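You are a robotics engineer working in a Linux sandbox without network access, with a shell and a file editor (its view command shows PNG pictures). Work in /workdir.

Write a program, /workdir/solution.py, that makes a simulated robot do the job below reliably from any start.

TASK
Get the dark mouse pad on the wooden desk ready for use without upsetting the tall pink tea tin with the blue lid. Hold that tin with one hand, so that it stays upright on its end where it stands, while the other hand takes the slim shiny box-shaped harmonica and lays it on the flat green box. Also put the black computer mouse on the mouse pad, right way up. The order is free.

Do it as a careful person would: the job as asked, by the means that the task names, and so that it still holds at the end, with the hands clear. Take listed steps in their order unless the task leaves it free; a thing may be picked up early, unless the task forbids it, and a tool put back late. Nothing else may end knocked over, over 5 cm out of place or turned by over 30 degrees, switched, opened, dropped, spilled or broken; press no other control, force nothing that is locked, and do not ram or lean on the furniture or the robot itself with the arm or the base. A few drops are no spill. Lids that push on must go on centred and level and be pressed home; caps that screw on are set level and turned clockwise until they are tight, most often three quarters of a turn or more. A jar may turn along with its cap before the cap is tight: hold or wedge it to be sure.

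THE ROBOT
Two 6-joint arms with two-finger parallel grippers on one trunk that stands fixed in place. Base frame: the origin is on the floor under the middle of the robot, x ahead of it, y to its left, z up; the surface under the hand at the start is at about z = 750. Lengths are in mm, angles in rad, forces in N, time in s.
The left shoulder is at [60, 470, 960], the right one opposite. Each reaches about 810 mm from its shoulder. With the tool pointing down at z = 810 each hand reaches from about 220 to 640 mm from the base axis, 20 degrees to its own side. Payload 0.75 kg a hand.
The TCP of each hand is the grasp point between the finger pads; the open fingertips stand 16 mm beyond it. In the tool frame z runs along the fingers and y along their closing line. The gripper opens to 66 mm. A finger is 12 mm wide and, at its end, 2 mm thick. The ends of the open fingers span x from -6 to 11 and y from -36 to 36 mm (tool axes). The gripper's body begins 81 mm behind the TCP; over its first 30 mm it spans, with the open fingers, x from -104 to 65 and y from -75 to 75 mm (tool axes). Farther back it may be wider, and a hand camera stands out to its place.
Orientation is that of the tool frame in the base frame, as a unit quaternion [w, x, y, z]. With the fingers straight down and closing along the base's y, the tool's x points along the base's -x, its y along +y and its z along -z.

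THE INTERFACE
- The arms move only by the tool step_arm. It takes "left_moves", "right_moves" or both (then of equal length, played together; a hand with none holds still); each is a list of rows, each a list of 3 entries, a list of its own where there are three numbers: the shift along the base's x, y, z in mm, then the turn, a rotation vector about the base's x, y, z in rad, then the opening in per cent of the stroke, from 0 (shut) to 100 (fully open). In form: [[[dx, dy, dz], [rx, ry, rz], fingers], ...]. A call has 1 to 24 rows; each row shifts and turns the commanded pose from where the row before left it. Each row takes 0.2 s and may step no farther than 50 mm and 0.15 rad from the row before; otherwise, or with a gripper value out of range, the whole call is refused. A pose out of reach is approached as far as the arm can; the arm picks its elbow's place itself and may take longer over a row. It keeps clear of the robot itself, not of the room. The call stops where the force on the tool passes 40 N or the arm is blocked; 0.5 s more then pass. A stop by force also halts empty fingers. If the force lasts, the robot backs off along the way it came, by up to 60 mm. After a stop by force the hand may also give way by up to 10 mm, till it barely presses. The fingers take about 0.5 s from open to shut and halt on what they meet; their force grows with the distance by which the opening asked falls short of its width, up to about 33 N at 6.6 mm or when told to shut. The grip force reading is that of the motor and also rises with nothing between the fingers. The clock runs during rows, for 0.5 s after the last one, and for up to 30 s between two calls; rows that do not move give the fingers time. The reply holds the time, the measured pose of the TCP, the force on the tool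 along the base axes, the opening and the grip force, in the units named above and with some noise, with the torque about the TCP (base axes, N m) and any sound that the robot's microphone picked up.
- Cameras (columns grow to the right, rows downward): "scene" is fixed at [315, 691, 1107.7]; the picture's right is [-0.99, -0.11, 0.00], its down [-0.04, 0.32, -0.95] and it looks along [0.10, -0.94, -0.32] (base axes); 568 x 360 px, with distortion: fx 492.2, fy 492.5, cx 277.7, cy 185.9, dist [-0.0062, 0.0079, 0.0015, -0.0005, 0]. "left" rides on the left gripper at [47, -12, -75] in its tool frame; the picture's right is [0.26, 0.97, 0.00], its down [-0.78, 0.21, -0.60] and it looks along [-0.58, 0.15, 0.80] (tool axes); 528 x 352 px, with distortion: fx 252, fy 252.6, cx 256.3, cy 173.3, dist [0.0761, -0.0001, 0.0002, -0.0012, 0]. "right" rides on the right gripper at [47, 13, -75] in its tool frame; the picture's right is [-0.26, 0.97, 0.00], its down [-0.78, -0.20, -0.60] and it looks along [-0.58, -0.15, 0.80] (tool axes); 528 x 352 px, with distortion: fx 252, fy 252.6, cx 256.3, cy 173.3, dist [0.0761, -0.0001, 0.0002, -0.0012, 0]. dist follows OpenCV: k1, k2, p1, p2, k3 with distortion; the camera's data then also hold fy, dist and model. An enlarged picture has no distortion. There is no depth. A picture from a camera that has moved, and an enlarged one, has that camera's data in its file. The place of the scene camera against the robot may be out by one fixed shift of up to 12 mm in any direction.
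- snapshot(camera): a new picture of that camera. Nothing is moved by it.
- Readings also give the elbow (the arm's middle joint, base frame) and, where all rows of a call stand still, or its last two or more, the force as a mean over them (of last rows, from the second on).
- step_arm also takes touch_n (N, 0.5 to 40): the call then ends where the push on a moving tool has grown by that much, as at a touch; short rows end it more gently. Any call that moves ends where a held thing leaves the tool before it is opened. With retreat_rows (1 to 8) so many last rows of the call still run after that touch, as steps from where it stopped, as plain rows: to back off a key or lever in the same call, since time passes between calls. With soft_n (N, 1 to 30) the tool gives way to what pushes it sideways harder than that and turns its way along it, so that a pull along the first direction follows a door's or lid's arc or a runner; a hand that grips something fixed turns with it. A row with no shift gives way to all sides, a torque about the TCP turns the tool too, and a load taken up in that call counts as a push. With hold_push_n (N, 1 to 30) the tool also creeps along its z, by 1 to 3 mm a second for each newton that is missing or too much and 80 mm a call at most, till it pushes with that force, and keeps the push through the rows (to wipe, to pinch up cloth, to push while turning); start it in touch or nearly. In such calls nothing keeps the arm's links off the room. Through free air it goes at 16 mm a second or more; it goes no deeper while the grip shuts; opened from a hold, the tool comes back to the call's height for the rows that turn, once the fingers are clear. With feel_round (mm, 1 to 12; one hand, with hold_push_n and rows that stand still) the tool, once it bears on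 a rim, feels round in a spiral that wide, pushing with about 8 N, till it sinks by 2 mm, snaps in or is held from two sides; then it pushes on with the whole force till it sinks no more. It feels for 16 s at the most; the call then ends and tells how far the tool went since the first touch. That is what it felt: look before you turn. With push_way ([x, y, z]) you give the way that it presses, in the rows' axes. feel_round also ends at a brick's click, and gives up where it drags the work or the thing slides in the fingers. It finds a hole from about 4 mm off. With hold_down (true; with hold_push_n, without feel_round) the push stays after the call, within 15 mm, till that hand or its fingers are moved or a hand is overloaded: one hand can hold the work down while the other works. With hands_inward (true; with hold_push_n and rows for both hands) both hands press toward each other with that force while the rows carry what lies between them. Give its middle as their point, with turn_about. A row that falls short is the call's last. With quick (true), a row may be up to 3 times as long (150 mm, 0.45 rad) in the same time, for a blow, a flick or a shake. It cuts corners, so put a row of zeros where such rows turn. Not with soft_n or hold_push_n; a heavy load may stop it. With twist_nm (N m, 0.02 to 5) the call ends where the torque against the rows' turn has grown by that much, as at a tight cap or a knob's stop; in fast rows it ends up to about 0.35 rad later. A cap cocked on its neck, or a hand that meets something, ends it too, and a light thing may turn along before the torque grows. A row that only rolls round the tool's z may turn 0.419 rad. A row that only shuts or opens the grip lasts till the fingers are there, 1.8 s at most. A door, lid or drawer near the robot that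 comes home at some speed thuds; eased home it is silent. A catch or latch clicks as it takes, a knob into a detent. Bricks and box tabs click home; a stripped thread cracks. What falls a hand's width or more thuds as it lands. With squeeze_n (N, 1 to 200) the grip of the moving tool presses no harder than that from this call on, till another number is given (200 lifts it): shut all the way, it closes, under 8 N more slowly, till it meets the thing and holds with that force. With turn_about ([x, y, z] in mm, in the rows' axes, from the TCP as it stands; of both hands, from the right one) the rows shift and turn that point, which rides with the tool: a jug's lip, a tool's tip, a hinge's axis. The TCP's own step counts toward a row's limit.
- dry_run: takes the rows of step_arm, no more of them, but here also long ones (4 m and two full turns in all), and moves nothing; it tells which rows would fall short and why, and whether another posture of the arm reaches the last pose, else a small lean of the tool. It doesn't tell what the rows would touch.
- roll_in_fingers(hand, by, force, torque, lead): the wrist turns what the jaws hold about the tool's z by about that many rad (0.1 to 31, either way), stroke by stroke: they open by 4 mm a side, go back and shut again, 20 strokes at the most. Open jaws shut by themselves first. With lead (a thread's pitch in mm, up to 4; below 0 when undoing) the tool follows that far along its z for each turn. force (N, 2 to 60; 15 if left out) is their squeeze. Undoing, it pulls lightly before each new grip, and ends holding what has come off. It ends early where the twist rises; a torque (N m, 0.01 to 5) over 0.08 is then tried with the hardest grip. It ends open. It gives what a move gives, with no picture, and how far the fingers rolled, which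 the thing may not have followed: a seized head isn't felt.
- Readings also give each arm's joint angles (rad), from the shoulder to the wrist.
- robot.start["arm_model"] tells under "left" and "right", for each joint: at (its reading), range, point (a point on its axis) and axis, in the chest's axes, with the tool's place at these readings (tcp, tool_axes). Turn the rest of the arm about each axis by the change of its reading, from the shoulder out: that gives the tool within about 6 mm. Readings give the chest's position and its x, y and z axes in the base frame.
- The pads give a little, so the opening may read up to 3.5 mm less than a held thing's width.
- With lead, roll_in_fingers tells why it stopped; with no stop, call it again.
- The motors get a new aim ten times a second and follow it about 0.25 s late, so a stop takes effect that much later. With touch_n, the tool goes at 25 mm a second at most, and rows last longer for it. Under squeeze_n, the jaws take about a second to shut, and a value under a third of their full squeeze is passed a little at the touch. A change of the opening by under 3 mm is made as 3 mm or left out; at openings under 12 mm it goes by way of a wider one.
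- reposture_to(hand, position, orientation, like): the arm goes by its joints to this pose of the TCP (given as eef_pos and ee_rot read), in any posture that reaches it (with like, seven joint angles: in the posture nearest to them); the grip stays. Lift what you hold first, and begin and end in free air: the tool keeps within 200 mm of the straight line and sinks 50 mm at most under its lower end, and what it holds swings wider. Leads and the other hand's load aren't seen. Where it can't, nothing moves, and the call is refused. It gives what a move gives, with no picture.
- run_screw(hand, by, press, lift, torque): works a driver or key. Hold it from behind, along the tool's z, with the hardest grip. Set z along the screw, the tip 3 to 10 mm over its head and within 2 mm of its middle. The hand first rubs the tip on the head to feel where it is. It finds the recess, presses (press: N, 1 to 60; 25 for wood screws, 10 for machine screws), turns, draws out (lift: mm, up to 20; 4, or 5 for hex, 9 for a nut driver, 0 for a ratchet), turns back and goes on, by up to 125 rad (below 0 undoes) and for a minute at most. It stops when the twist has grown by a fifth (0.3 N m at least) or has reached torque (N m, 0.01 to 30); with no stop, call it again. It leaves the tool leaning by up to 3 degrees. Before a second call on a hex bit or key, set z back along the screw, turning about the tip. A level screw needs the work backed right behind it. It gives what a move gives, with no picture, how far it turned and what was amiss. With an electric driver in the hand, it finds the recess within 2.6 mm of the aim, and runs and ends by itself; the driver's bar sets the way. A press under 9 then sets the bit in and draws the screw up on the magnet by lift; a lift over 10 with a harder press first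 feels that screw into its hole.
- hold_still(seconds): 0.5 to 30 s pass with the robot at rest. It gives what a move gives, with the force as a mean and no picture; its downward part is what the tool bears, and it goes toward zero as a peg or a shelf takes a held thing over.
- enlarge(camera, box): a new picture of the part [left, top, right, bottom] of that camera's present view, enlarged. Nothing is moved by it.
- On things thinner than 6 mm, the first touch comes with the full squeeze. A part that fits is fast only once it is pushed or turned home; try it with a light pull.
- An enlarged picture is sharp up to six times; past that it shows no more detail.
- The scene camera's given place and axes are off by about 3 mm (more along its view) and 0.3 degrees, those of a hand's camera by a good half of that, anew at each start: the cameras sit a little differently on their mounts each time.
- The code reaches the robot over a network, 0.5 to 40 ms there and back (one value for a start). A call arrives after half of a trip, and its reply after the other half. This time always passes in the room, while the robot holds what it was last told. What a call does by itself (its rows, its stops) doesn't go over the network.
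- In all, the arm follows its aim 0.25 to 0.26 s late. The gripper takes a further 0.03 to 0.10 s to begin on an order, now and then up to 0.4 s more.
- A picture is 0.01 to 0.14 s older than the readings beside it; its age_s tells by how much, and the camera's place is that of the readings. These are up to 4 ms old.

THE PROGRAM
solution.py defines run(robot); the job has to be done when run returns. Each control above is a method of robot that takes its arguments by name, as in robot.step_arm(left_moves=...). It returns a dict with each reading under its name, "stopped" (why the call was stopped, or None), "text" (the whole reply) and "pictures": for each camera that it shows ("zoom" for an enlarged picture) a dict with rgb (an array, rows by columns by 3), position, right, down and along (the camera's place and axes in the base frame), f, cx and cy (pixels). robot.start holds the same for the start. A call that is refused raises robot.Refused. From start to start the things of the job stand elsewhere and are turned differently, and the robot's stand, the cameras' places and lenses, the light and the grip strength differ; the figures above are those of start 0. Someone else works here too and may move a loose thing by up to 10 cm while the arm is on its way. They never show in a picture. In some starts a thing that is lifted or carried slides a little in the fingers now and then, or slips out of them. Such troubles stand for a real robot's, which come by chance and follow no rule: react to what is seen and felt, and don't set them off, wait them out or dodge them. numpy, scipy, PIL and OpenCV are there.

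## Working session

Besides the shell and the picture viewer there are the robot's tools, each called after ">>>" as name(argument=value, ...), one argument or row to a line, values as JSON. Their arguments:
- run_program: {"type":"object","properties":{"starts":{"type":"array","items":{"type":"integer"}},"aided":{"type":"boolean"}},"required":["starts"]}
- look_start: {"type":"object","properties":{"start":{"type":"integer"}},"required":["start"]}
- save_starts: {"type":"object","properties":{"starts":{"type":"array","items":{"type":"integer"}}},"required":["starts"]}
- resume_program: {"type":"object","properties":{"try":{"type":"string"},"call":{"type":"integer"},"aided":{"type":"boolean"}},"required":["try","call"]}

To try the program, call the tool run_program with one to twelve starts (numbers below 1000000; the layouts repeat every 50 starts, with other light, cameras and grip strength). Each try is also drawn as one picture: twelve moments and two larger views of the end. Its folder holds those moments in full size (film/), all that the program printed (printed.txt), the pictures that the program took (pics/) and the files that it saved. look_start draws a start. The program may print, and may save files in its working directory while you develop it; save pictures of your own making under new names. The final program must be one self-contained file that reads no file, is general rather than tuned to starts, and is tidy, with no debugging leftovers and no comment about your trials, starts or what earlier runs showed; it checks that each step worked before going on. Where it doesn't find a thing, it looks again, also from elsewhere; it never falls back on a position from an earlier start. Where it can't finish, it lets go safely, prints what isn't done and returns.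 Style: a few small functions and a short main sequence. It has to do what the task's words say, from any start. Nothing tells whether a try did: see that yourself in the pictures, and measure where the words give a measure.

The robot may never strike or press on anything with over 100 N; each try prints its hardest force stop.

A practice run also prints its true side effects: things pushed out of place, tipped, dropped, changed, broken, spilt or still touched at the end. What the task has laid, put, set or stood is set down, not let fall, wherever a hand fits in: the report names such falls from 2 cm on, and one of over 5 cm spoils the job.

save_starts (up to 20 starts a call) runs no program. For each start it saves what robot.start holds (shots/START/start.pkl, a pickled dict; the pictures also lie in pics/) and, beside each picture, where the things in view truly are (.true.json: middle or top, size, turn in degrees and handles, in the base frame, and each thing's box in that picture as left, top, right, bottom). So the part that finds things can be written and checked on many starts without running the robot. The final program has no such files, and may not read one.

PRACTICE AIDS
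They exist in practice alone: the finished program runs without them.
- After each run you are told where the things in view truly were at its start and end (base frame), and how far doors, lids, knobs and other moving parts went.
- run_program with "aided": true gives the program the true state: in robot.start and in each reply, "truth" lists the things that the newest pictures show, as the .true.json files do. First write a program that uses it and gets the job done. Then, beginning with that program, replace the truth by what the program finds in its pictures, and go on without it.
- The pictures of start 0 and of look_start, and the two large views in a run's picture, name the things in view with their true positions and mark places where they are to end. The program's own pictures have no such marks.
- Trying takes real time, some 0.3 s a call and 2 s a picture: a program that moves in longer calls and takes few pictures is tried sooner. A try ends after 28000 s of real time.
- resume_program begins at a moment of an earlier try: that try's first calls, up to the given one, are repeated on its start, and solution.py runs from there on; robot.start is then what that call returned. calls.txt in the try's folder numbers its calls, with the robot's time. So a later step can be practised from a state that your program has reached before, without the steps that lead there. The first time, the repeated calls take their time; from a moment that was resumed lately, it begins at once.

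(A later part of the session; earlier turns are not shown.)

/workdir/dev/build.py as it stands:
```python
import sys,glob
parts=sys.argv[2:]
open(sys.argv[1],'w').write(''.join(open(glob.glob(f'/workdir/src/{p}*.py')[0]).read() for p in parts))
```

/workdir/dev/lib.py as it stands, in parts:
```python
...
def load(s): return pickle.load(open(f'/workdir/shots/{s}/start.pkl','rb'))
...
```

>>> run_program(
  starts=[4,5,6],
  aided=true,
)

```text
start 4: the program ran to its end; ended at 267 s after 108 calls; force stops 0; side effects: none; picture: runs/019_start4/film.png
truly, at the start (base frame, mm): tea tin middle [575.0, 231.0, 809.0], turned -5.0 degrees; harmonica middle [447.0, 53.0, 763.0], turned -7.0 degrees; green string box middle [324.0, -90.0, 755.0], turned -6.0 degrees; wireless mouse middle [499.0, -92.0, 769.0], turned 67.0 degrees; mouse pad top [505.0, 141.0, 753.0], turned -90.0 degrees; computer glass door middle [492.0, -207.0, 958.0], turned to 0.0 degrees (shut 0.0, open 42.0); toy robot middle [363.0, -231.0, 820.0], turned -140.0 degrees; green string box flap middle [324.0, -91.0, 761.0], turned to -0.0 degrees (shut 0.0, open 150.0); main mouse button middle [465.0, -95.0, 774.0], slid to -0.0 (shut 0.0, open 1.0); scroll wheel middle [470.0, -80.0, 772.0], turned to 0.0 degrees (shut 0.0, open 360.0); mouse forward button middle [474.0, -113.0, 769.0], slid to -0.0 (shut 0.0, open 1.0); second mouse button middle [477.0, -66.0, 773.0], slid to -0.0 (shut 0.0, open 1.0); mouse back button middle [489.0, -120.0, 769.0], slid to -0.0 (shut 0.0, open 1.0); furry clip microphone middle [517.0, 580.0, 1009.0], turned -90.0 degrees; boom upper arm middle [468.0, 530.0, 965.0], turned to 0.0 degrees (shut -12.0, open 45.0); boom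 upper link middle [483.0, 546.0, 945.0], turned to 0.0 degrees (shut -12.0, open 45.0)
truly, at the end (base frame, mm): tea tin middle [581.0, 230.0, 809.0], turned -6.0 degrees; harmonica middle [323.0, -91.0, 772.0], turned -58.0 degrees; green string box middle [324.0, -90.0, 755.0], turned -6.0 degrees; wireless mouse middle [472.0, 65.0, 772.0], turned 131.0 degrees; mouse pad top [507.0, 141.0, 753.0], turned -90.0 degrees; foam windscreen middle [294.0, 342.0, 981.0], turned 136.0 degrees; microphone middle [287.0, 337.0, 949.0], turned to -0.0 degrees (shut -25.0, open 25.0); boom head middle [339.0, 397.0, 903.0], turned to -0.0 degrees (shut -45.0, open 12.0); boom upper arm middle [468.0, 530.0, 965.0], turned to 0.0 degrees (shut -12.0, open 45.0); upper case fan middle [405.0, -410.0, 986.0], turned to 0.0 degrees (shut 0.0, open 360.0); microphone cable middle [295.0, 346.0, 868.0]; microphone plug middle [269.0, 323.0, 866.0], turned -90.0 degrees; furry clip microphone middle [517.0, 580.0, 1009.0], turned -90.0 degrees; boom upper link middle [483.0, 546.0, 945.0], turned to 0.0 degrees (shut -12.0, open 45.0); lower case fan middle [405.0, -410.0, 864.0], turned to 0.0 degrees (shut 0.0, open 360.0); toy robot middle [363.0, -231.0, 820.0], turned -140.0 degrees
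truly, parts that move: computer glass door turns from 0 (shut) to 42 (open) degrees: 0 at the start, 0 to 0 on the way, 0 at the end; green string box flap turns from 0 (shut) to 150 (open) degrees: -0 at the start, -0 to -0 on the way, -0 at the end; main mouse button slides from 0 (shut) to 1 (open) mm: -0 at the start, -0 to -0 on the way, -0 at the end; scroll wheel turns from 0 (shut) to 360 (open) degrees: 0 at the start, 0 to 0 on the way, 0 at the end; mouse forward button slides from 0 (shut) to 1 (open) mm: -0 at the start, -0 to -0 on the way, -0 at the end; second mouse button slides from 0 (shut) to 1 (open) mm: -0 at the start, -0 to -0 on the way, -0 at the end; mouse back button slides from 0 (shut) to 1 (open) mm: -0 at the start, -0 to -0 on the way, -0 at the end; boom upper arm turns from -12 (shut) to 45 (open) degrees: 0 at the start, 0 to 0 on the way, 0 at the end

start 5: the program ran to its end; ended at 293 s after 118 calls; force stops 0; side effects: none; picture: runs/019_start5/film.png
truly, at the start (base frame, mm): tea tin middle [490.0, 169.0, 809.0], turned -83.0 degrees; harmonica middle [431.0, 11.0, 763.0], turned -79.0 degrees; green string box middle [326.0, -186.0, 755.0], turned 177.0 degrees; wireless mouse middle [477.0, -148.0, 769.0], turned 136.0 degrees; mouse pad top [505.0, 91.0, 753.0], turned -90.0 degrees; foam windscreen middle [294.0, 292.0, 981.0], turned 136.0 degrees; microphone middle [287.0, 287.0, 949.0], turned to -0.0 degrees (shut -25.0, open 25.0); lid middle [490.0, 169.0, 860.0], turned -83.0 degrees; microphone plug middle [269.0, 273.0, 866.0], turned -90.0 degrees; computer glass door middle [492.0, -257.0, 958.0], turned to 0.0 degrees (shut 0.0, open 42.0); microphone cable middle [295.0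, 296.0, 868.0]; boom head middle [339.0, 347.0, 903.0], turned to -0.0 degrees (shut -45.0, open 12.0); toy robot middle [363.0, -281.0, 820.0], turned -140.0 degrees; green string box flap middle [326.0, -185.0, 761.0], turned to -0.0 degrees (shut 0.0, open 150.0); second mouse button middle [445.0, -159.0, 773.0], slid to -0.0 (shut 0.0, open 1.0); scroll wheel middle [455.0, -171.0, 772.0], turned to 0.0 degrees (shut 0.0, open 360.0)
truly, at the end (base frame, mm): tea tin middle [489.0, 179.0, 809.0], turned -86.0 degrees; harmonica middle [324.0, -188.0, 772.0], turned 47.0 degrees; green string box middle [326.0, -186.0, 755.0], turned 177.0 degrees; wireless mouse middle [447.0, -109.0, 769.0], turned 136.0 degrees; mouse pad top [500.0, 106.0, 753.0], turned -93.0 degrees; foam windscreen middle [294.0, 292.0, 981.0], turned 136.0 degrees; microphone middle [287.0, 287.0, 949.0], turned to -0.0 degrees (shut -25.0, open 25.0); boom head middle [339.0, 347.0, 903.0], turned to -0.0 degrees (shut -45.0, open 12.0); boom upper arm middle [468.0, 480.0, 965.0], turned to 0.0 degrees (shut -12.0, open 45.0); furry clip microphone middle [517.0, 530.0, 1009.0], turned -90.0 degrees; boom upper link middle [483.0, 496.0, 945.0], turned to 0.0 degrees (shut -12.0, open 45.0); microphone cable middle [295.0, 296.0, 868.0]; microphone plug middle [269.0, 273.0, 866.0], turned -90.0 degrees; toy robot middle [363.0, -281.0, 820.0], turned -140.0 degrees; computer glass door middle [492.0, -257.0, 958.0], turned to 0.0 degrees (shut 0.0, open 42.0); lower case fan middle [405.0, -460.0, 864.0], turned to 0.0 degrees (shut 0.0, open 360.0)
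truly, parts that move: microphone turns from -25 (shut) to 25 (open) degrees: -0 at the start, -0 to -0 on the way, -0 at the end; computer glass door turns from 0 (shut) to 42 (open) degrees: 0 at the start, 0 to 0 on the way, 0 at the end; boom head turns from -45 (shut) to 12 (open) degrees: -0 at the start, -0 to -0 on the way, -0 at the end; green string box flap turns from 0 (shut) to 150 (open) degrees: -0 at the start, -0 to -0 on the way, -0 at the end; second mouse button slides from 0 (shut) to 1 (open) mm: -0 at the start, -0 to -0 on the way, -0 at the end; scroll wheel turns from 0 (shut) to 360 (open) degrees: 0 at the start, 0 to 0 on the way, -0 at the end; forward arrow key slides from 0 (shut) to 4 (open) mm: -0 at the start, -0 to -0 on the way, -0 at the end; end key slides from 0 (shut) to 4 (open) mm: -0 at the start, -0 to -0 on the way, -0 at the end
Not done: there is no way for the mouse to the pad

start 6: the program ran to its end; ended at 317 s after 117 calls; force stops 0; side effects: none; picture: runs/019_start6/film.png
truly, at the start (base frame, mm): tea tin middle [622.0, 103.0, 809.0], turned -175.0 degrees; harmonica middle [455.0, 4.0, 763.0], turned 88.0 degrees; green string box middle [373.0, -170.0, 755.0], turned 119.0 degrees; wireless mouse middle [575.0, -150.0, 769.0], turned 95.0 degrees; mouse pad top [555.0, 91.0, 753.0], turned -90.0 degrees; computer glass door middle [542.0, -257.0, 958.0], turned to 0.0 degrees (shut 0.0, open 42.0); toy robot middle [413.0, -281.0, 820.0], turned -140.0 degrees; green string box flap middle [374.0, -170.0, 761.0], turned to -0.0 degrees (shut 0.0, open 150.0); mobile phone middle [386.0, 730.0, 754.0], turned -78.0 degrees; orange usb stick middle [374.0, 805.0, 754.0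], turned -71.0 degrees; furry clip microphone middle [567.0, 530.0, 1009.0], turned -90.0 degrees; tuner power button middle [413.0, 836.0, 768.0], slid to -0.0 (shut 0.0, open 2.0); boom upper arm middle [518.0, 480.0, 965.0], turned to 0.0 degrees (shut -12.0, open 45.0); boom upper link middle [533.0, 496.0, 945.0], turned to 0.0 degrees (shut -12.0, open 45.0); string winder head middle [495.0, 764.0, 757.0], turned to 0.0 degrees (shut 0.0, open 360.0); boom elbow middle [633.0, 605.0, 1004.0], turned to -0.0 degrees (shut -35.0, open 15.0)
truly, at the end (base frame, mm): tea tin middle [627.0, 102.0, 809.0], turned -176.0 degrees; harmonica middle [377.0, -167.0, 772.0], turned -106.0 degrees; green string box middle [375.0, -168.0, 755.0], turned 119.0 degrees; wireless mouse middle [500.0, 59.0, 772.0], turned 105.0 degrees; mouse pad top [557.0, 90.0, 753.0], turned -90.0 degrees; foam windscreen middle [344.0, 292.0, 981.0], turned 136.0 degrees; microphone middle [337.0, 287.0, 949.0], turned to -0.0 degrees (shut -25.0, open 25.0); boom head middle [389.0, 347.0, 903.0], turned to -0.0 degrees (shut -45.0, open 12.0); boom upper arm middle [518.0, 480.0, 965.0], turned to 0.0 degrees (shut -12.0, open 45.0); microphone cable middle [345.0, 296.0, 868.0]; microphone plug middle [319.0, 273.0, 866.0], turned -90.0 degrees; toy robot middle [413.0, -281.0, 820.0], turned -140.0 degrees; furry clip microphone middle [567.0, 530.0, 1009.0], turned -90.0 degrees; boom upper link middle [533.0, 496.0, 945.0], turned to 0.0 degrees (shut -12.0, open 45.0); lower case fan middle [455.0, -460.0, 864.0], turned to 0.0 degrees (shut 0.0, open 360.0); green string box flap middle [376.0, -168.0, 761.0], turned to -0.0 degrees (shut 0.0, open 150.0)
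truly, parts that move: computer glass door turns from 0 (shut) to 42 (open) degrees: 0 at the start, 0 to 0 on the way, -0 at the end; green string box flap turns from 0 (shut) to 150 (open) degrees: -0 at the start, -0 to -0 on the way, -0 at the end; tuner power button slides from 0 (shut) to 2 (open) mm: -0 at the start, -0 to -0 on the way, -0 at the end; boom upper arm turns from -12 (shut) to 45 (open) degrees: 0 at the start, 0 to 0 on the way, 0 at the end; boom upper link turns from -12 (shut) to 45 (open) degrees: 0 at the start, 0 to 0 on the way, 0 at the end; string winder head turns from 0 (shut) to 360 (open) degrees: 0 at the start, 0 to 0 on the way, 0 at the end; boom elbow turns from -35 (shut) to 15 (open) degrees: -0 at the start, -0 to -0 on the way, -0 at the end; microphone turns from -25 (shut) to 25 (open) degrees: -0 at the start, -0 to -0 on the way, -0 at the end
Not done: the mouse is not to be seen
```

```bash
cd /workdir/runs; for s in 4 5 6; do echo == $s; cut -c1-190 019_start$s/notes.txt; done
```

```text
== 4
[1] search tin [586.7  230.32 753.     0.29] 0.64 [0.0, 0.64, 0.19, 0.21, 0.34]
[6] search tin [584.26 226.66 753.    -0.09] 0.70 [0.0, 0.7, 0.37, 0.16, 0.52]
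[9] search tin [579.92 228.57 753.    -0.1 ] 0.72 [0.0, 0.72, 0.31, 0.29, 0.41]
[9] search box [325.95 -90.46 750.     1.47] 0.85 [0.0, 0.85, 0.44, 0.37, 0.41]
[9] search mouse [502.14 -94.24 750.     2.75] 0.74 [0.0, 0.74, 0.53, 0.2, 0.21]
[9] search harmonica [449.71  51.83 753.     3.01] 0.50 [0.0, 0.5, 0.34]
[9] tin grip [0.03 0.62 0.   0.3 ] 0.00
[10] close tin [-2.4  -0.92  0.   -0.01] 0.84
[10] pressed 5.66 [ 1.46  0.8  -0.99] [-8.4  5.  11.6] 54.8
[10] held [ 1.89  0.88 -1.24] [-9.3  5.8 10.4] 54.1 6.6
[10] grasp harmonica [-0.14  0.51 -0.11  0.1   4.02] 1.00
[11] close harmonica [ 2.9   0.14  0.   -0.08] 0.33
[11] down [ 0.61 -0.26 -1.74] [-10.5 -22.7   4.4]
[11] closed 28.4 26.7
[11] carry [ 0.    0.   -0.95 -2.42 -6.56  1.51 -0.11] 0.78
[12] in hand (array([322.86, -87.95, 780.07,   2.03]), np.float32(0.28314227)) [324.56 -90.07 780.07   2.15] 27.7
[12] close box [-0.66  1.91  0.   -0.01] 0.69
[12] set [-0.44 -1.33  2.32  0.01] [ -5.1 -11.   11.9] 27.5
[13] close harmonica [3.14 0.39 0.   0.02] 0.38
[14] close box [ 0.05 -0.6   0.    0.01] 0.76
[14] tin after [559.76 235.6  864.8 ] [ 0.3 -0.3  9.8] 53.9 5.9
[14] grasp mouse [ -0.33   0.52   0.    -0.   -12.02] 0.77
[15] close mouse [-1.15  0.85  0.   -0.01] 0.71
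[15] down [-1.1  -0.55 -2.29] [ -9.6 -12.7   5.1]
[15] closed 60.9 26.9
[15] carry [-36.34 -80.11   1.11 -14.8   24.98   0.02   0.13] 1.97
[16] in hand (array([485.07,  50.43, 765.22,  -2.43]), np.float32(0.11994226)) [473.66  58.17 765.22  -2.44] 57.9
[16] set [-0.2   1.81  8.29 -6.28] [ -8.1 -14.3  15.8] 57.9
[17] close mouse [-0.49  0.23  0.    0.  ] 0.38
[18] close pad [ 0.97 -0.26  0.   -0.  ] 0.85
== 5
[1] search tin [493.77 158.98 753.     0.13] 0.77 [0.0, 0.77, 0.76, 0.09, 0.27]
[6] search tin [507.66 164.45 753.     0.1 ] 0.71 [0.0, 0.71, 0.71, 0.33, 0.24]
[9] search tin [496.27 172.36 753.     0.11] 0.68 [0.0, 0.68, 0.4, 0.32, 0.33]
[9] search box [ 333.51 -184.59  750.     -0.05] 0.80 [0.0, 0.8, 0.71, 0.32, 0.37]
[9] search mouse [ 485.67 -145.12  750.      3.95] 0.77 [0.0, 0.77, 0.39, 0.37, 0.26]
[9] search harmonica [439.03  13.04 753.     1.77] 0.63 [0.0, 0.63, 0.46]
[9] tin grip [ 3.99  0.62 -0.    0.62] 0.00
[10] close tin [-0.23  1.11  0.   -0.  ] 0.76
[10] pressed 5.80 [3.17 0.3  1.31] [-7.9  6.8 12.1] 55.1
[10] held [ 4.33 -0.13  0.8 ] [-0.9  4.7 13.4] 54.2 4.7
[10] grasp harmonica [ 0.25 -0.22 -0.02 -0.01 -1.2 ] 0.12
[11] close harmonica [ 0.7   3.81  0.   -0.01] 0.65
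[11] down [-0.1  -1.1   2.13] [-10.9 -12.    3.8]
[11] closed 27.3 26.0
[11] carry [ 0.    0.    2.19 -9.17 -0.43  0.    0.64] 1.74
[12] in hand (array([ 324.85, -190.87,  776.48,   -2.32]), np.float32(0.38885686)) [ 333.41 -185.28  776.48   -2.3 ] 27.3
[12] close box [-0.32  0.02  0.    0.  ] 0.53
[12] set [-1.46 -1.39  2.77 -6.28] [-8.  -8.5 14.6] 27.3
[13] close harmonica [-0.5   3.82  0.    0.04] 0.46
[14] close box [ 0.76  1.25  0.   -0.  ] 0.71
[14] tin after [502.18 192.39 866.65] [ 0.   1.3 12. ] 53.9 5.1
[14] grasp mouse [  0.93  -0.14   0.02   0.02 -12.34] 96.49
[14] shove (-20, 0.6, array([-0.77,  0.56, -3.84,  8.  ])) 0.89
[15] close mouse [ 0.16  3.07  0.   -0.04] 0.59
[16] close mouse [ 6.29 12.07  0.   -0.23] 0.21
[18] search mouse [ 455.7  -105.74  750.      3.94] 0.75 [0.0, 0.75, 0.22, 0.31]
[18] grasp mouse [  0.79   0.04   0.02  -0.02 -12.49] 1.31
[19] close mouse [ 0.06 -2.2   0.    0.05] 0.53
[19] down [ 1.82 -0.07 -6.73] [-0.1 -0.3  6.7]
[19] closed 61.8 26.0
[19] carry [-60.   -89.     2.77  27.05 -93.16   0.32  -0.42] 1068.27
[19] set [-0.6  -0.59  3.33 -0.  ] [-3.1 -1.2  4. ] 61.8
== 6
[1] search tin [640.74 104.84 753.    -0.01] 0.76 [0.0, 0.74, 0.76, 0.15]
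[6] search tin [623.42  92.94 753.     0.08] 0.70 [0.0, 0.7, 0.7, 0.16, 0.55]
[9] search tin [626.05  93.37 753.     0.05] 0.70 [0.0, 0.7, 0.69, 0.31, 0.37]
[9] search box [ 372.37 -177.54  750.      0.49] 0.80 [0.0, 0.8, 0.46, 0.42, 0.3]
[9] search mouse [ 575.2  -160.53  750.      3.22] 0.73 [0.0, 0.73, 0.58, 0.46, 0.24]
[9] search harmonica [456.33   0.58 753.     1.52] 0.55 [0.0, 0.55, 0.43]
[9] tin grip [ 0.51  0.66 -0.13  0.83] 4.13
[10] close tin [2.34 2.52 0.   0.  ] 0.73
[10] pressed 2.28 [ 1.46 -0.95  1.54] [-15.7  11.4   9.7] 54.7
[10] held [ 2.3  -1.09  1.47] [-6.7  4.6 10.8] 53.0 6.7
[10] grasp harmonica [ 0.47 -0.2  -0.01 -0.01 -0.79] 0.09
[11] close harmonica [-0.2  -1.55  0.   -0.01] 0.76
[11] down [1.58 1.36 1.55] [-5.3 -6.5  4.4]
[11] closed 27.2 25.0
[11] carry [ 0.    0.    2.9   0.06 -0.39  0.03  0.29] 1.00
[12] in hand (array([ 365.23, -187.51,  775.47,   -1.88]), np.float32(0.3052894)) [ 369.53 -179.74  775.47   -1.86] 27.2
[12] close box [-1.45  1.85  0.    0.01] 0.75
[12] set [ 3.16  3.99  7.09 -6.28] [ -9.  -10.7  32.9] 27.2
[13] close harmonica [ 4.19 -1.3   0.   -0.08] 0.40
[14] close box [2.08 1.34 0.   0.  ] 0.76
[14] tin after [607.51  99.45 864.94] [-0.2  0.6  9.9] 52.4 4.8
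[14] grasp mouse [  0.31   0.81   0.02  -0.02 -12.35] 1.89
[15] close mouse [-0.04  1.36  0.    0.17] 0.55
[15] down [-0.57  0.52 -3.49] [-10.7  -5.   12.7]
[15] closed 61.5 26.1
[15] carry [-54.86 -28.01   0.19   1.4    3.71   0.    -0.13] 1.45
[16] in hand (array([510.7 ,  59.08, 768.83,  -2.58]), np.float32(0.11058245)) [504.13  52.81 768.83  -2.73] 61.5
[16] set [-0.14 -1.58  1.79 -0.  ] [ -8.2 -16.    6.6] 61.5
[17] close mouse [-7.02  0.36  0.   -0.11] 0.27
[19] search mouse [453.32   5.57 753.     4.64] 0.29 [0.0, 0.21, 0.24, 0.29]
[21] search mouse [453.7    5.18 753.     4.64] 0.29 [0.0, 0.23, 0.25, 0.29]
[23] search mouse [483.87 -55.36 753.     3.19] 0.28 [0.0, 0.21, 0.25, 0.28, 0.25]
```

View /workdir/runs/019_start5/film.png

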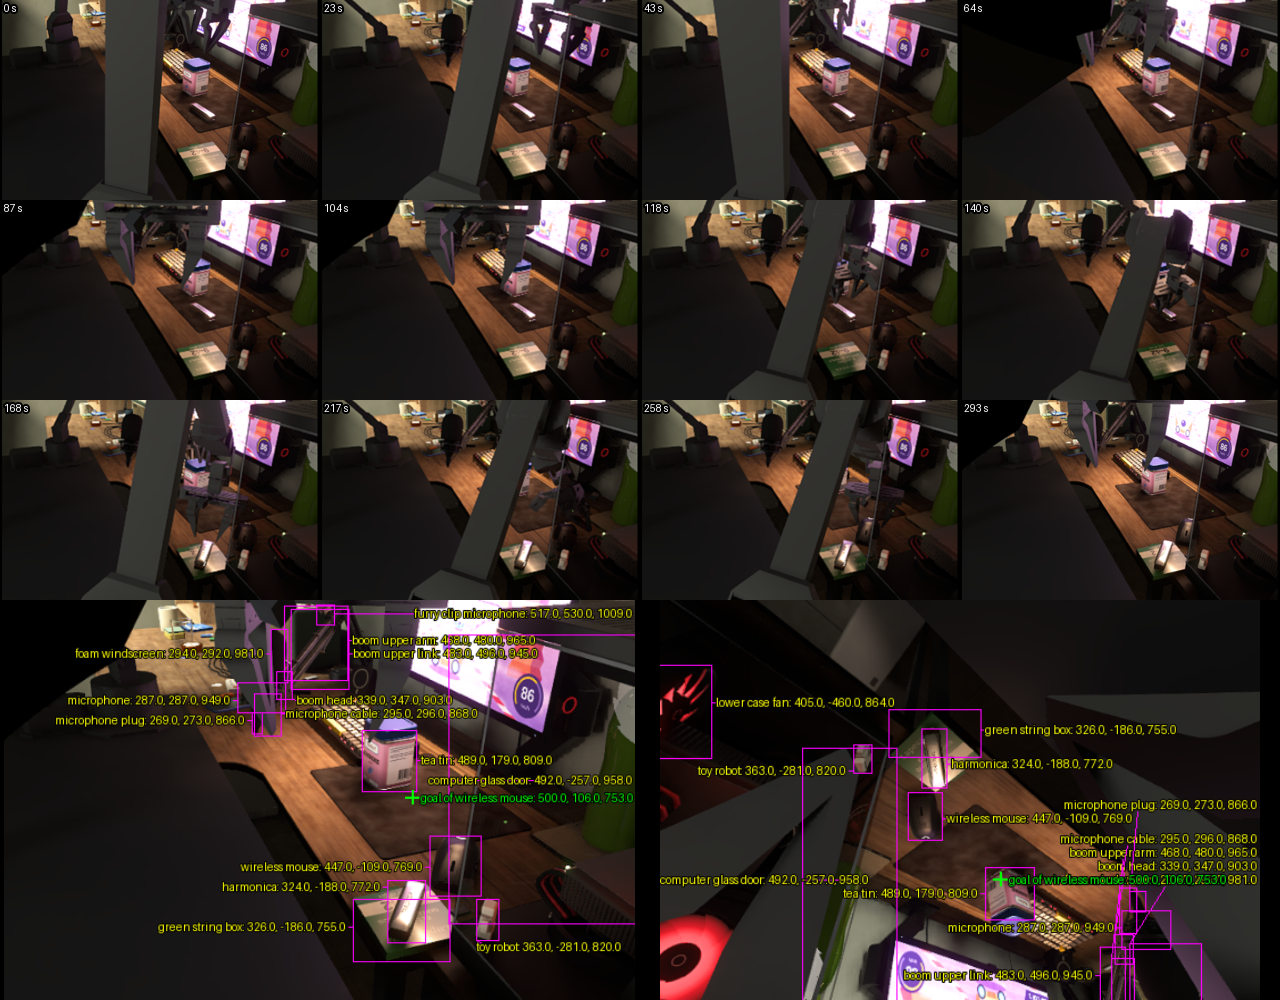

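```bash
cd /workdir/dev; export OMP_NUM_THREADS=1 OPENBLAS_NUM_THREADS=1; cat > tr.py <<'E'
"""print changes of true places over a run"""
import pickle,sys,numpy as np
S=pickle.load(open(f'../runs/{sys.argv[1]}/steps.pkl','rb')); last={}; lim=float(sys.argv[2]) if len(sys.argv)>2 else 1.2
for s in S:
    out=[]
    for k,v in s['truth'].items():
        if not isinstance(v,tuple): out.append('%s %.2f'%(k,v)); continue
        x=np.r_[v[0],v[1],v[2] or 0]
        if k in last and np.abs(x-last[k]).max()>lim: out.append('%s %s'%(k.split()[-1],np.round(x-last[k],1))); last[k]=x
        last.setdefault(k,x)
    if out: print('%.0f'%s['t'],s['side'][0],'v%d'%s['views'],s['n'],'cmd',s['shift'].round(),'w %.0f'%s['r'][s['side']+'_grip_width'],'|',' '.join(out))
E
for s in 4 5 6; do echo == $s; python tr.py 019_start$s; done
```

```text
== 4
29 r v3 27 cmd [ 26. 117. -63.] w 66 | pad [ 0.  0. -2.  1.  0.]
32 r v4 13 cmd [-24.  11. 108.] w 66 | pad [ 0.  0.  2. -1.  0.]
57 l v6 33 cmd [ 225. -333.  -49.] w 66 | pad [ 0.  0. -2.  1.  0.]
86 l v9 38 cmd [  6.  80. -75.] w 66 | pad [ 0.  0.  2. -1.  0.]
97 l v10 7 cmd [ -3.   2. -17.] w 55 | tin [3. 0. 1. 0. 1.]
119 r v10 11 cmd [2. 5. 6.] w 66 | tin [ 2. -1. -1.  0. -1.]
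125 r v11 9 cmd [ 24.  -2. -61.] w 48 | pad [ 1. -1. -2.  1.  0.]
145 r v11 8 cmd [ 3.  5. 47.] w 28 | harmonica [ 2.  2. 20.  1.  1.]
154 r v11 40 cmd [-119. -135.   -1.] w 28 | harmonica [-122. -145.   15.  -53.    3.] pad [ 0.  0.  2. -1.  0.]
155 r v11 5 cmd [ -5.  -6. -28.] w 28 | harmonica [-4. -1. -8.  0. -1.]
157 r v12 5 cmd [  1.   1. -13.] w 28 | harmonica [ -2.  -4. -16.  -1.  -1.]
159 r v12 8 cmd [2. 4. 2.] w 28 | harmonica [3. 6. 0. 0. 1.]
160 r v12 4 cmd [ 1.  5. 19.] w 28 | harmonica [0. 2. 5. 0. 0.]
165 r v12 12 cmd [ -4. -11. -30.] w 28 | harmonica [-1. -4. -6.  1. -1.]
167 r v12 3 cmd [0. 0. 0.] w 48 | harmonica [ 0.  0. -1.  1. -2.]
217 r v15 8 cmd [ 6.  7. 45.] w 60 | mouse [ 4.  5. 17.  0.  3.]
226 r v15 40 cmd [-38. 148. -28.] w 58 | mouse [-35. 148. -12.  63.   1.] pad [ 0.  0. -2.  1.  0.]
228 r v15 8 cmd [ 0.  1. -3.] w 58 | mouse [3. 2. 0. 1. 1.]
230 r v15 4 cmd [ 3.  5. 27.] w 58 | mouse [0. 1. 3. 0. 0.]
232 r v16 7 cmd [ -5.  -6. -35.] w 58 | mouse [ 0.  1. -3. -1.  0.]
240 r v16 3 cmd [0. 0. 0.] w 66 | mouse [ 1.  0. -2.  1. -5.]
267 r v18 63 cmd [-182. -423.   50.] w 66 | pad [ 1.  1.  2. -1.  0.]
== 5
12 l v1 36 cmd [-104.  385.   61.] w 66 | pad [ 0.  0.  2. -1.  0.]
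30 r v3 25 cmd [ 29. 117. -56.] w 66 | pad [ 0.  0. -2.  1.  0.]
37 r v5 15 cmd [  67. -106.  -89.] w 66 | pad [ 0.  0.  2. -1.  0.]
58 l v6 34 cmd [ 203. -381.  -51.] w 66 | pad [ 0.  0. -2.  1.  0.]
90 l v9 35 cmd [ -9. 114. -45.] w 66 | pad [ 0.  0.  2. -1.  0.]
98 l v10 7 cmd [ -3.   1. -17.] w 55 | tin [ 1. -2.  1. -1.  1.]
118 r v10 52 cmd [ 273.  312. -231.] w 66 | tin [ 1. -3. -1.  0. -1.]
120 r v10 9 cmd [4. 1. 3.] w 66 | pad [ 0. -1. -2.  1.  0.]
122 r v10 6 cmd [ 2.  3. 25.] w 66 | pad [ 0. -1.  2. -1.  0.]
125 r v11 8 cmd [ -5.   9. -68.] w 48 | pad [ 0.  0. -2.  1.  0.]
129 r v11 5 cmd [ 5.  2. 20.] w 48 | harmonica [ 0. -2.  0.  0.  0.]
140 r v11 3 cmd [0. 0. 0.] w 27 | harmonica [2. 1. 0. 1. 0.]
145 r v11 8 cmd [ 5.  6. 49.] w 27 | harmonica [ 0.  0. 17.  0.  0.]
159 r v11 63 cmd [-102. -189.    5.] w 27 | harmonica [-106. -191.   21.  125.    3.] pad [ 0.  0.  2. -1.  0.]
161 r v11 9 cmd [ -7.  -9. -33.] w 27 | harmonica [ -2.  -5. -16.   0.  -2.]
163 r v12 3 cmd [-0.  1. -9.] w 27 | harmonica [ -1.  -1. -10.   0.  -1.]
164 r v12 5 cmd [-3. -3. -9.] w 27 | harmonica [ 0. -1. -3.  0.  0.]
168 r v12 10 cmd [ 6.  6. 71.] w 48 | tin [ 0. -2.  0.  0.  0.]
170 r v12 8 cmd [10. 19. 89.] w 48 | pad [ 0.  0. -2.  1.  0.]
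172 r v13 4 cmd [ -6.  -7. -18.] w 48 | pad [ 0.  0.  2. -1.  0.]
185 l v14 33 cmd [-271.  284.  125.] w 66 | pad [ 0.  0. -2.  1.  0.]
215 r v15 3 cmd [0. 0. 0.] w 0 | pad [ 0.  0.  2. -1.  0.]
227 r v15 29 cmd [-31.  55.  -1.] w 0 | tin [-3. 17.  0. -2.  0.] mouse [-29.  40.   0.  -1.   0.] pad [-5. 16. -2. -2.  0.]
239 r v16 11 cmd [-14. -20.  70.] w 66 | pad [ 0.  0.  2. -1.  0.]
250 r v18 21 cmd [  51.    7. -167.] w 66 | pad [ 0.  0. -2.  1.  0.]
271 r v19 12 cmd [ -7.  -7. -29.] w 66 | mouse [ 2. -1.  0.  0.  0.]
272 r v19 3 cmd [0. 0. 0.] w 62 | mouse [-1.  1.  0.  2.  0.]
277 r v19 5 cmd [ 6.  6. 30.] w 62 | mouse [-1. -2.  2.  0.  1.]
278 r v19 3 cmd [1. 1. 5.] w 62 | mouse [ 0.  1.  2. -1.  0.]
283 r v19 3 cmd [0. 0. 0.] w 66 | mouse [-1.  0. -4.  0. -1.]
293 r v19 31 cmd [-307. -228.  231.] w 66 | pad [ 0.  1.  2. -1.  0.]
== 6
16 r v1 30 cmd [225.  69. -60.] w 66 | pad [ 0.  0. -2.  1.  0.]
20 r v2 17 cmd [-25. -94. -38.] w 66 | pad [ 0.  0.  2. -1.  0.]
27 r v3 26 cmd [ 11. 120. -45.] w 66 | pad [ 0.  0. -2.  1.  0.]
34 r v5 13 cmd [  87. -105.  -98.] w 66 | pad [ 0.  0.  2. -1.  0.]
55 l v6 32 cmd [ 239. -364.  -58.] w 66 | pad [ 0.  0. -2.  1.  0.]
98 l v10 3 cmd [0. 0. 0.] w 53 | tin [ 3. -1.  0. -1.  0.]
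127 r v11 3 cmd [0. 0. 0.] w 27 | pad [ 2. -1.  0.  0.  0.]
132 r v11 8 cmd [ 5.  6. 50.] w 27 | tin [2. 0. 0. 0. 0.] harmonica [ 0. -1. 20. -1.  1.]
148 r v11 70 cmd [ -77. -165.   -1.] w 27 | harmonica [ -77. -172.   10. -194.    3.]
150 r v11 9 cmd [ -8.  -8. -33.] w 27 | harmonica [ -6.  -5. -17.   1.  -4.]
151 r v12 4 cmd [ 1.  4. -8.] w 27 | harmonica [ 1.  2. -4.  0.  0.]
152 r v12 3 cmd [ 1.  1. -5.] w 27 | harmonica [1. 2. 0. 1. 0.]
155 r v12 3 cmd [-2. -2. -4.] w 27 | harmonica [ 2.  2.  0. -1.  0.] box [1. 2. 0. 0. 0.]
201 r v15 21 cmd [ 37.   5. -31.] w 66 | pad [ 0.  0.  2. -1.  0.]
230 r v15 12 cmd [ 7.  5. 47.] w 62 | mouse [-1.  0.  8.  0.  1.]
239 r v15 42 cmd [-80. 207. -15.] w 62 | mouse [-68. 199.   6.   9.   0.] pad [ 0.  0. -2.  1.  0.]
241 r v15 8 cmd [-5. 11.  3.] w 62 | mouse [-5. 11.  3.  1.  0.]
243 r v16 5 cmd [ -1.   0. -10.] w 62 | mouse [  0.  -1. -10.   0.   0.]
244 r v16 5 cmd [ -2.  -3. -11.] w 62 | mouse [-1.  0. -4.  0.  0.]
292 r v20 48 cmd [ 11. -94. -73.] w 66 | pad [ 0.  0.  2. -1.  0.]
```

```bash
cd /workdir; cat src/w2_mouse.py; cat runs/018_start3/notes.txt | tail -n 22 | cut -c1-220; cat runs/018_start10/notes.txt | tail -n 22 | cut -c1-220; cat dev/feas2.py | head -20; cat dev/vis.py | head -40
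```

```text
def run(robot):
    desk = Desk(robot); desk.survey(); arm = desk.right; name = 'mouse'
    desk.left.travel(REST['left'], desk.places); home = desk.places[name].copy()
    def T():
        m = [t for t in arm.reading['truth'] if t['name'] == 'wireless mouse']
        return np.array([*m[0]['centre'], m[0]['yaw'], m[0]['tilt']]) if m else np.zeros(5)
    def B(): return ' '.join('%s=%.1f' % (t['name'].replace('mouse', '').replace('button', '').strip(), t['now']) for t in arm.reading['truth'] if abs(t.get('now', 0)) > .05)
    GRIP_SKEW['mouse'] = GRIP_ROLL['mouse'] = .001
    for along, up, squeeze in TRIALS:
        GRIP_RANGE['mouse'] = (along - .1, along + .1)
        v, cost = plan_grasp(desk, name, desk.places[name])
        arm.opening = STROKE
        arm.travel(joints_for('right', *grasp_pose(name, desk.places[name], v, 25, 50)), desk.places)
        if not desk.still_there(name, View(arm)):
            desk.find_again(name, arm); continue
        for h, within in ((36, 4), (22, 2), (3, 2)):
            arm.settle(*grasp_pose(name, desk.places[name], v, h), within, 14 if h > 20 else 6)
        arm.step([STILL] * 8, hold_push_n=up, push_way=[0, 0, -1]); tilt = np.degrees(arm.pose()[0][2, 1])
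        off = (arm.pose()[1] - grasp_pose(name, desk.places[name], v, 0)[1]) @ rot(2, desk.places[name][3]); t0 = T()
        arm.grip(0, squeeze_n=squeeze); View(arm); w0, t1, b1 = arm.read('grip_width'), T(), B()
        load = Load(desk, name); start = load.place()
        arm.follow([joints_for('right', *load.tool(start + (0, 0, 30, 0)))], 6); w1, t2 = arm.read('grip_width'), T()
        note('TRY', along, up, squeeze, 'flip %d pitch %.2f' % (v[0] > 0, v[1]), 'off', off.round(1), '%.1f' % tilt, 'close', w0, (t1 - t0)[[0, 1, 3]], b1, 'lift %.0f' % (load.place()[2] - start[2]), w1, (t2 - t1), B())
        if w1 > 45 and t2[2] > 771:
            arm.settle(*load.tool(np.r_[home[:2], start[2] + 20, home[3]]), 5); arm.settle(*load.tool(np.r_[home[:2], start[2] + 3, home[3]]), 3, 6)
        back_off(arm, STROKE); arm.settle(arm.pose()[0], arm.pose()[1] + 20 * UP, 8)
        d = T() - t0; desk.places[name] += (d[0], d[1], 0, np.radians(d[3])); desk.sightings[name] = []
TRIALS = [(-19, 4, 200), (-14, 4, 200), (-10, 4, 200), (-19, 4, 20), (-14, 4, 20), (-10, 4, 20), (-6, 4, 20), (-23, 4, 200), (-14, 8, 12), (-14, 2, 200), (-6, 4, 200), (-17, 8, 200)]
[14] close mouse [ 2.67 -0.37  0.   -0.15] 0.63
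[15] TRY -10 4 200 flip 1 pitch -0.17 off [-6.   5.5 -0.2] -1.5 close 61.3 [ 2.  0. -2.]  lift 7 60.5 [-6. -5.  0.  0.  0.] 
[16] close mouse [ 2.44 -1.02  0.   -0.06] 0.61
[17] STOP right 183.20 stopped in row 10 (right hand): the held thing left the tool; the commanded pose is now the measured [-1.4 -0.4  1.1] [ 0.77  0.8   1.23 -0.13  1.25 -0.7 ]
[17] TRY -19 4 20 flip 1 pitch -0.18 off [-2.1  0.8 -1. ] 0.0 close 61.6 [0. 0. 0.]  lift 32 12.2 [   0.  -12.    0. -356.    0.] 
[18] close mouse [0.67 0.75 0.   0.01] 0.62
[19] TRY -14 4 20 flip 1 pitch -0.27 off [-2.9  0.5 -0.7] -0.4 close 61.6 [1. 1. 0.]  lift 17 61.3 [-3. -3. 17. -1.  1.] 
[19] STOP right 210.90 stopped in row 10 (right hand): the held thing left the tool; the commanded pose is now the measured [0.7 0.5 0.5] [ 0.8   0.9   1.07 -0.19  1.37 -0.66]
[20] close mouse [ 0.87 -0.91  0.    0.01] 0.60
[21] TRY -10 4 20 flip 1 pitch -0.31 off [ 0.1  0.8 -0.6] -0.2 close 62.1 [1. 0. 0.]  lift 24 62.1 [ 1. -1. 24. -1.  0.] 
[22] close mouse [-0.6   0.69  0.   -0.  ] 0.64
[23] TRY -6 4 20 flip 1 pitch -0.20 off [ 0.4 -0.2 -1.5] 0.2 close 61.6 [0. 1. 0.]  lift 24 61.3 [ 0. -2. 25.  0.  0.] 
[24] close mouse [1.53 0.29 0.   0.07] 0.67
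[25] TRY -23 4 200 flip 1 pitch -0.09 off [-4.4  4.5 -0.1] -1.3 close 60.5 [ 2. -1. -1.]  lift 7 59.7 [-5. -7.  4.  2.  4.] 
[26] close mouse [ 0.08 -0.38  0.   -0.15] 0.62
[27] TRY -14 8 12 flip 1 pitch -0.17 off [-1.8  0.2 -1. ] 0.1 close 62.1 [1. 1. 0.]  lift 17 61.8 [-3. -8. 12. -1. 13.] 
[28] close mouse [-0.07 -0.26  0.    0.02] 0.62
[29] TRY -14 2 200 flip 1 pitch -0.18 off [ 1.  -0.1 -1.2] 0.1 close 61.8 [-1.  0.  0.]  lift 22 61.8 [-2. -2. 23.  0.  1.] 
[30] close mouse [0.41 0.19 0.   0.01] 0.65
[31] TRY -6 4 200 flip 1 pitch -0.20 off [ 0.6 -1.1 -0.9] 0.1 close 61.3 [-1.  0.  0.]  lift 22 61.3 [ 0.  1. 21.  0.  0.] 
[32] close mouse [ 0.67  0.57  0.   -0.01] 0.64
[33] TRY -17 8 200 flip 1 pitch -0.12 off [-0.9  0.5 -1. ] 0.0 close 61.6 [0. 0. 0.]  lift 18 61.6 [-2. -3. 18.  0.  0.] 
[12] close mouse [-0.01 -0.62  0.   -0.02] 0.66
[13] TRY -14 4 200 flip 0 pitch 0.53 off [-1.   0.2 -3.7] 0.3 close 61.6 [0. 0. 0.]  lift 18 61.4 [-2.  0. 19. -1.  0.] 
[14] close mouse [ 1.1   0.26  0.   -0.  ] 0.64
[15] TRY -10 4 200 flip 0 pitch 0.51 off [ 2.5 -4.2 -2.8] -1.3 close 59.7 [3. 1. 2.]  lift 4 59.5 [-5. -6.  3. -1.  3.] 
[16] close mouse [1.32 1.4  0.   0.01] 0.68
[17] TRY -19 4 20 flip 0 pitch 0.58 off [-0.6  0.9 -3.9] 0.3 close 61.9 [1. 1. 0.]  lift 25 61.9 [ 1.  3. 25. -1.  1.] 
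[18] close mouse [-0.3   0.34  0.    0.  ] 0.66
[19] TRY -14 4 20 flip 0 pitch 0.52 off [ 4.2 -5.8 -1.4] -1.5 close 60.0 [2. 1. 2.]  lift 5 59.9 [-4. -4.  5. -1.  2.] 
[20] close mouse [ 3.7   2.11  0.   -0.01] 0.65
[21] TRY -10 4 20 flip 0 pitch 0.53 off [ 0.1 -0.5 -3.4] -0.3 close 61.8 [1. 1. 0.]  lift 22 61.8 [ 0.  0. 23.  0.  0.] 
[22] close mouse [-1.04  4.22  0.   -0.08] 0.64
[23] TRY -6 4 20 flip 0 pitch 0.51 off [-0.2 -0.6 -4. ] 0.0 close 59.7 [2. 0. 0.] back=0.1 lift 25 58.5 [ 2.  2. 22.  0.  4.] 
[24] close mouse [ 0.42 -0.34  0.    0.  ] 0.67
[25] TRY -23 4 200 flip 0 pitch 0.55 off [ 4.2 -7.1  0.2] -2.1 close 61.0 [2. 0. 1.]  lift 5 61.0 [-5. -5.  4.  0.  2.] 
[26] close mouse [4.44 3.38 0.   0.04] 0.66
[27] TRY -14 8 12 flip 0 pitch 0.53 off [-0.6  1.4 -3.4] -0.0 close 61.9 [-1.  0. -1.]  lift 20 61.0 [ 0.  5. 14. -1. 14.] 
[28] close mouse [-0.12  0.84  0.    0.  ] 0.69
[29] TRY -14 2 200 flip 0 pitch 0.55 off [ 2.8 -1.5  0.5] -1.2 close 59.1 [2. 1. 1.] back=0.1 lift 16 58.7 [-1. -1. 15.  0.  2.] 
[30] close mouse [-0.54 -0.74  0.   -0.  ] 0.65
[31] TRY -6 4 200 flip 0 pitch 0.51 off [ 0.2  0.9 -3.8] 0.3 close 59.9 [ 0.  1. -1.]  lift 22 59.9 [ 0.  0. 22.  0.  1.] 
[32] close mouse [0.28 0.05 0.   0.01] 0.64
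[33] TRY -17 8 200 flip 0 pitch 0.54 off [-0.6  0.2 -4.4] 0.5 close 61.8 [1. 0. 0.]  lift 22 61.6 [ 1.  2. 21.  0.  0.] 
import sys,time; sys.path.insert(0,'/workdir/src')
from p1_geometry import *
from lib import truth,padxy,STARTS
np.set_printoptions(precision=2,suppress=True,linewidth=200)
def places_of(T,pad):
    g=lambda n,z,d=0: np.r_[T[n]['centre'][:2],z,np.radians(T[n]['yaw']+d)]
    return {'pad':np.r_[pad,750,np.radians(.8)],'tin':g('tea tin',753),'harmonica':g('harmonica',753),'box':g('green string box',750),'mouse':g('wireless mouse',750,90)}
def clear(side,q,places,w):
    B=arm_balls(w); P=ball_centres(side,q,B); d=room_distance(P,places)-B[:,4]
    fl=(P[...,:-12,2]-753-B[:-12,4]).min(-1)
    lim=np.minimum(q-JOINT_LOW,JOINT_HIGH-q).min(-1)
    return np.minimum(d.min(-1),fl+6),lim
def grasp(name,places,roll,skew,along,w):
    at=places[name]; rest={k:v for k,v in places.items() if k!=name}
    def pose(v):
        R=rot(2,at[3]+v[:,3])@rot(0,v[:,2])@rot(1,v[:,1])@rot(2,np.pi*(v[:,0]>0))@DOWN
        tip=placed(np.c_[v[:,4],0*v[:,4],4+(w/2+2)*np.abs(np.sin(v[:,2]))+6*np.abs(np.sin(v[:,1]))],at)
        return R,tip-R@FINGERTIP
    def parts(v):
        R,p=pose(v); q=joints_for('right',R,np.stack([p,p+40*UP])) if 0 else np.stack([joints_for('right',R,p+h*UP) for h in (0,45)])
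import sys,time,pickle,types,importlib,subprocess,glob
subprocess.run('python /workdir/dev/build.py /tmp/sol_v.py p1 p2 p3',shell=True); sys.path.insert(0,'/tmp')
from sol_v import *
import sol_v as S
from lib import truth,padxy,bright
from mont import mont
from feas2 import places_of
np.set_printoptions(precision=2,suppress=True,linewidth=200)
def loadlog(f):
    start,pad,m,L=pickle.load(open(f'/workdir/runs/{f}/log.pkl','rb'))
    rb=types.SimpleNamespace(start=start); A={h:Arm(rb,h) for h in ('right','left')}; V=[]
    for h,q,oq,w,pic in L:
        rb.snapshot=lambda camera:{'pictures':{h:pic}}; A[h].reading={h+'_joint angles':np.insert(q*JOINT_SIGNS[h],2,0),h+'_grip_width':w}
        v=View(A[h]); v.rgb=pic['rgb']; V.append(v)
    n=int(f.split('start')[1])%50
    return list(A.values()),V,places_of(truth(n),padxy(n))
def draw(v,places,k=1):
    im=bright(v.rgb,.7); im[v.open<.5]//=2; im=cv2.resize(im,None,fx=k,fy=k,interpolation=cv2.INTER_CUBIC)
    for n,at in places.items():
        for u in Outline(v,n,at,places).pixels: cv2.circle(im,tuple(np.rint((u+.5)*k-.5).astype(int)),1,(0,255,255),-1)
    return im
def rel(at,pad): return np.r_[((at[:3]-pad[:3])@rot(2,pad[3]))[:2],np.degrees(at[3]-pad[3])]
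PER={'box':90,'tin':90,'harmonica':180,'mouse':360}
def err(n,P,T):
    e=rel(P[n],P['pad'])-rel(T[n],T['pad']); e[2]=(e[2]+PER[n]/2)%PER[n]-PER[n]/2; return e
if __name__=='__main__':
  ims=[]
  for f in sys.argv[1:]:
    A,V,T=loadlog(f); t=time.time()
    c=[fit('pad',at,V[:1],{},25) for at in candidates('pad',DESK,V[:1],{},(520,80),(170,260))]; print(c)
    P={'pad':max(c,key=lambda a:a[1])[0]}
    for i in range(len(V)):
        calibrate(A,V[:i+1],P); print(i,P['pad']-T['pad'],np.degrees(V[i].arm.error[:9]),V[i].arm.error[9:],'%.1f'%(time.time()-t))
    for n in ('tin','box','harmonica','mouse'):
        c=[fit(n,at,V,P,10) for at in candidates(n,T[n][2],V,P,P['pad'][:2]+(-45,-85),(190,250))]
        P[n]=max(c,key=lambda a:a[1])[0]; print(n,err(n,P,T),np.array([a[1] for a in c]),'%.1f'%(time.time()-t))
    calibrate(A,V,P); print(P['pad']-T['pad'],[(np.degrees(a.error[:9]),a.error[9:]) for a in A])
    ims+=[draw(v,P) for v in V]
  mont(ims[:9],'m1.png',cols=3,w=528,h=352)
```

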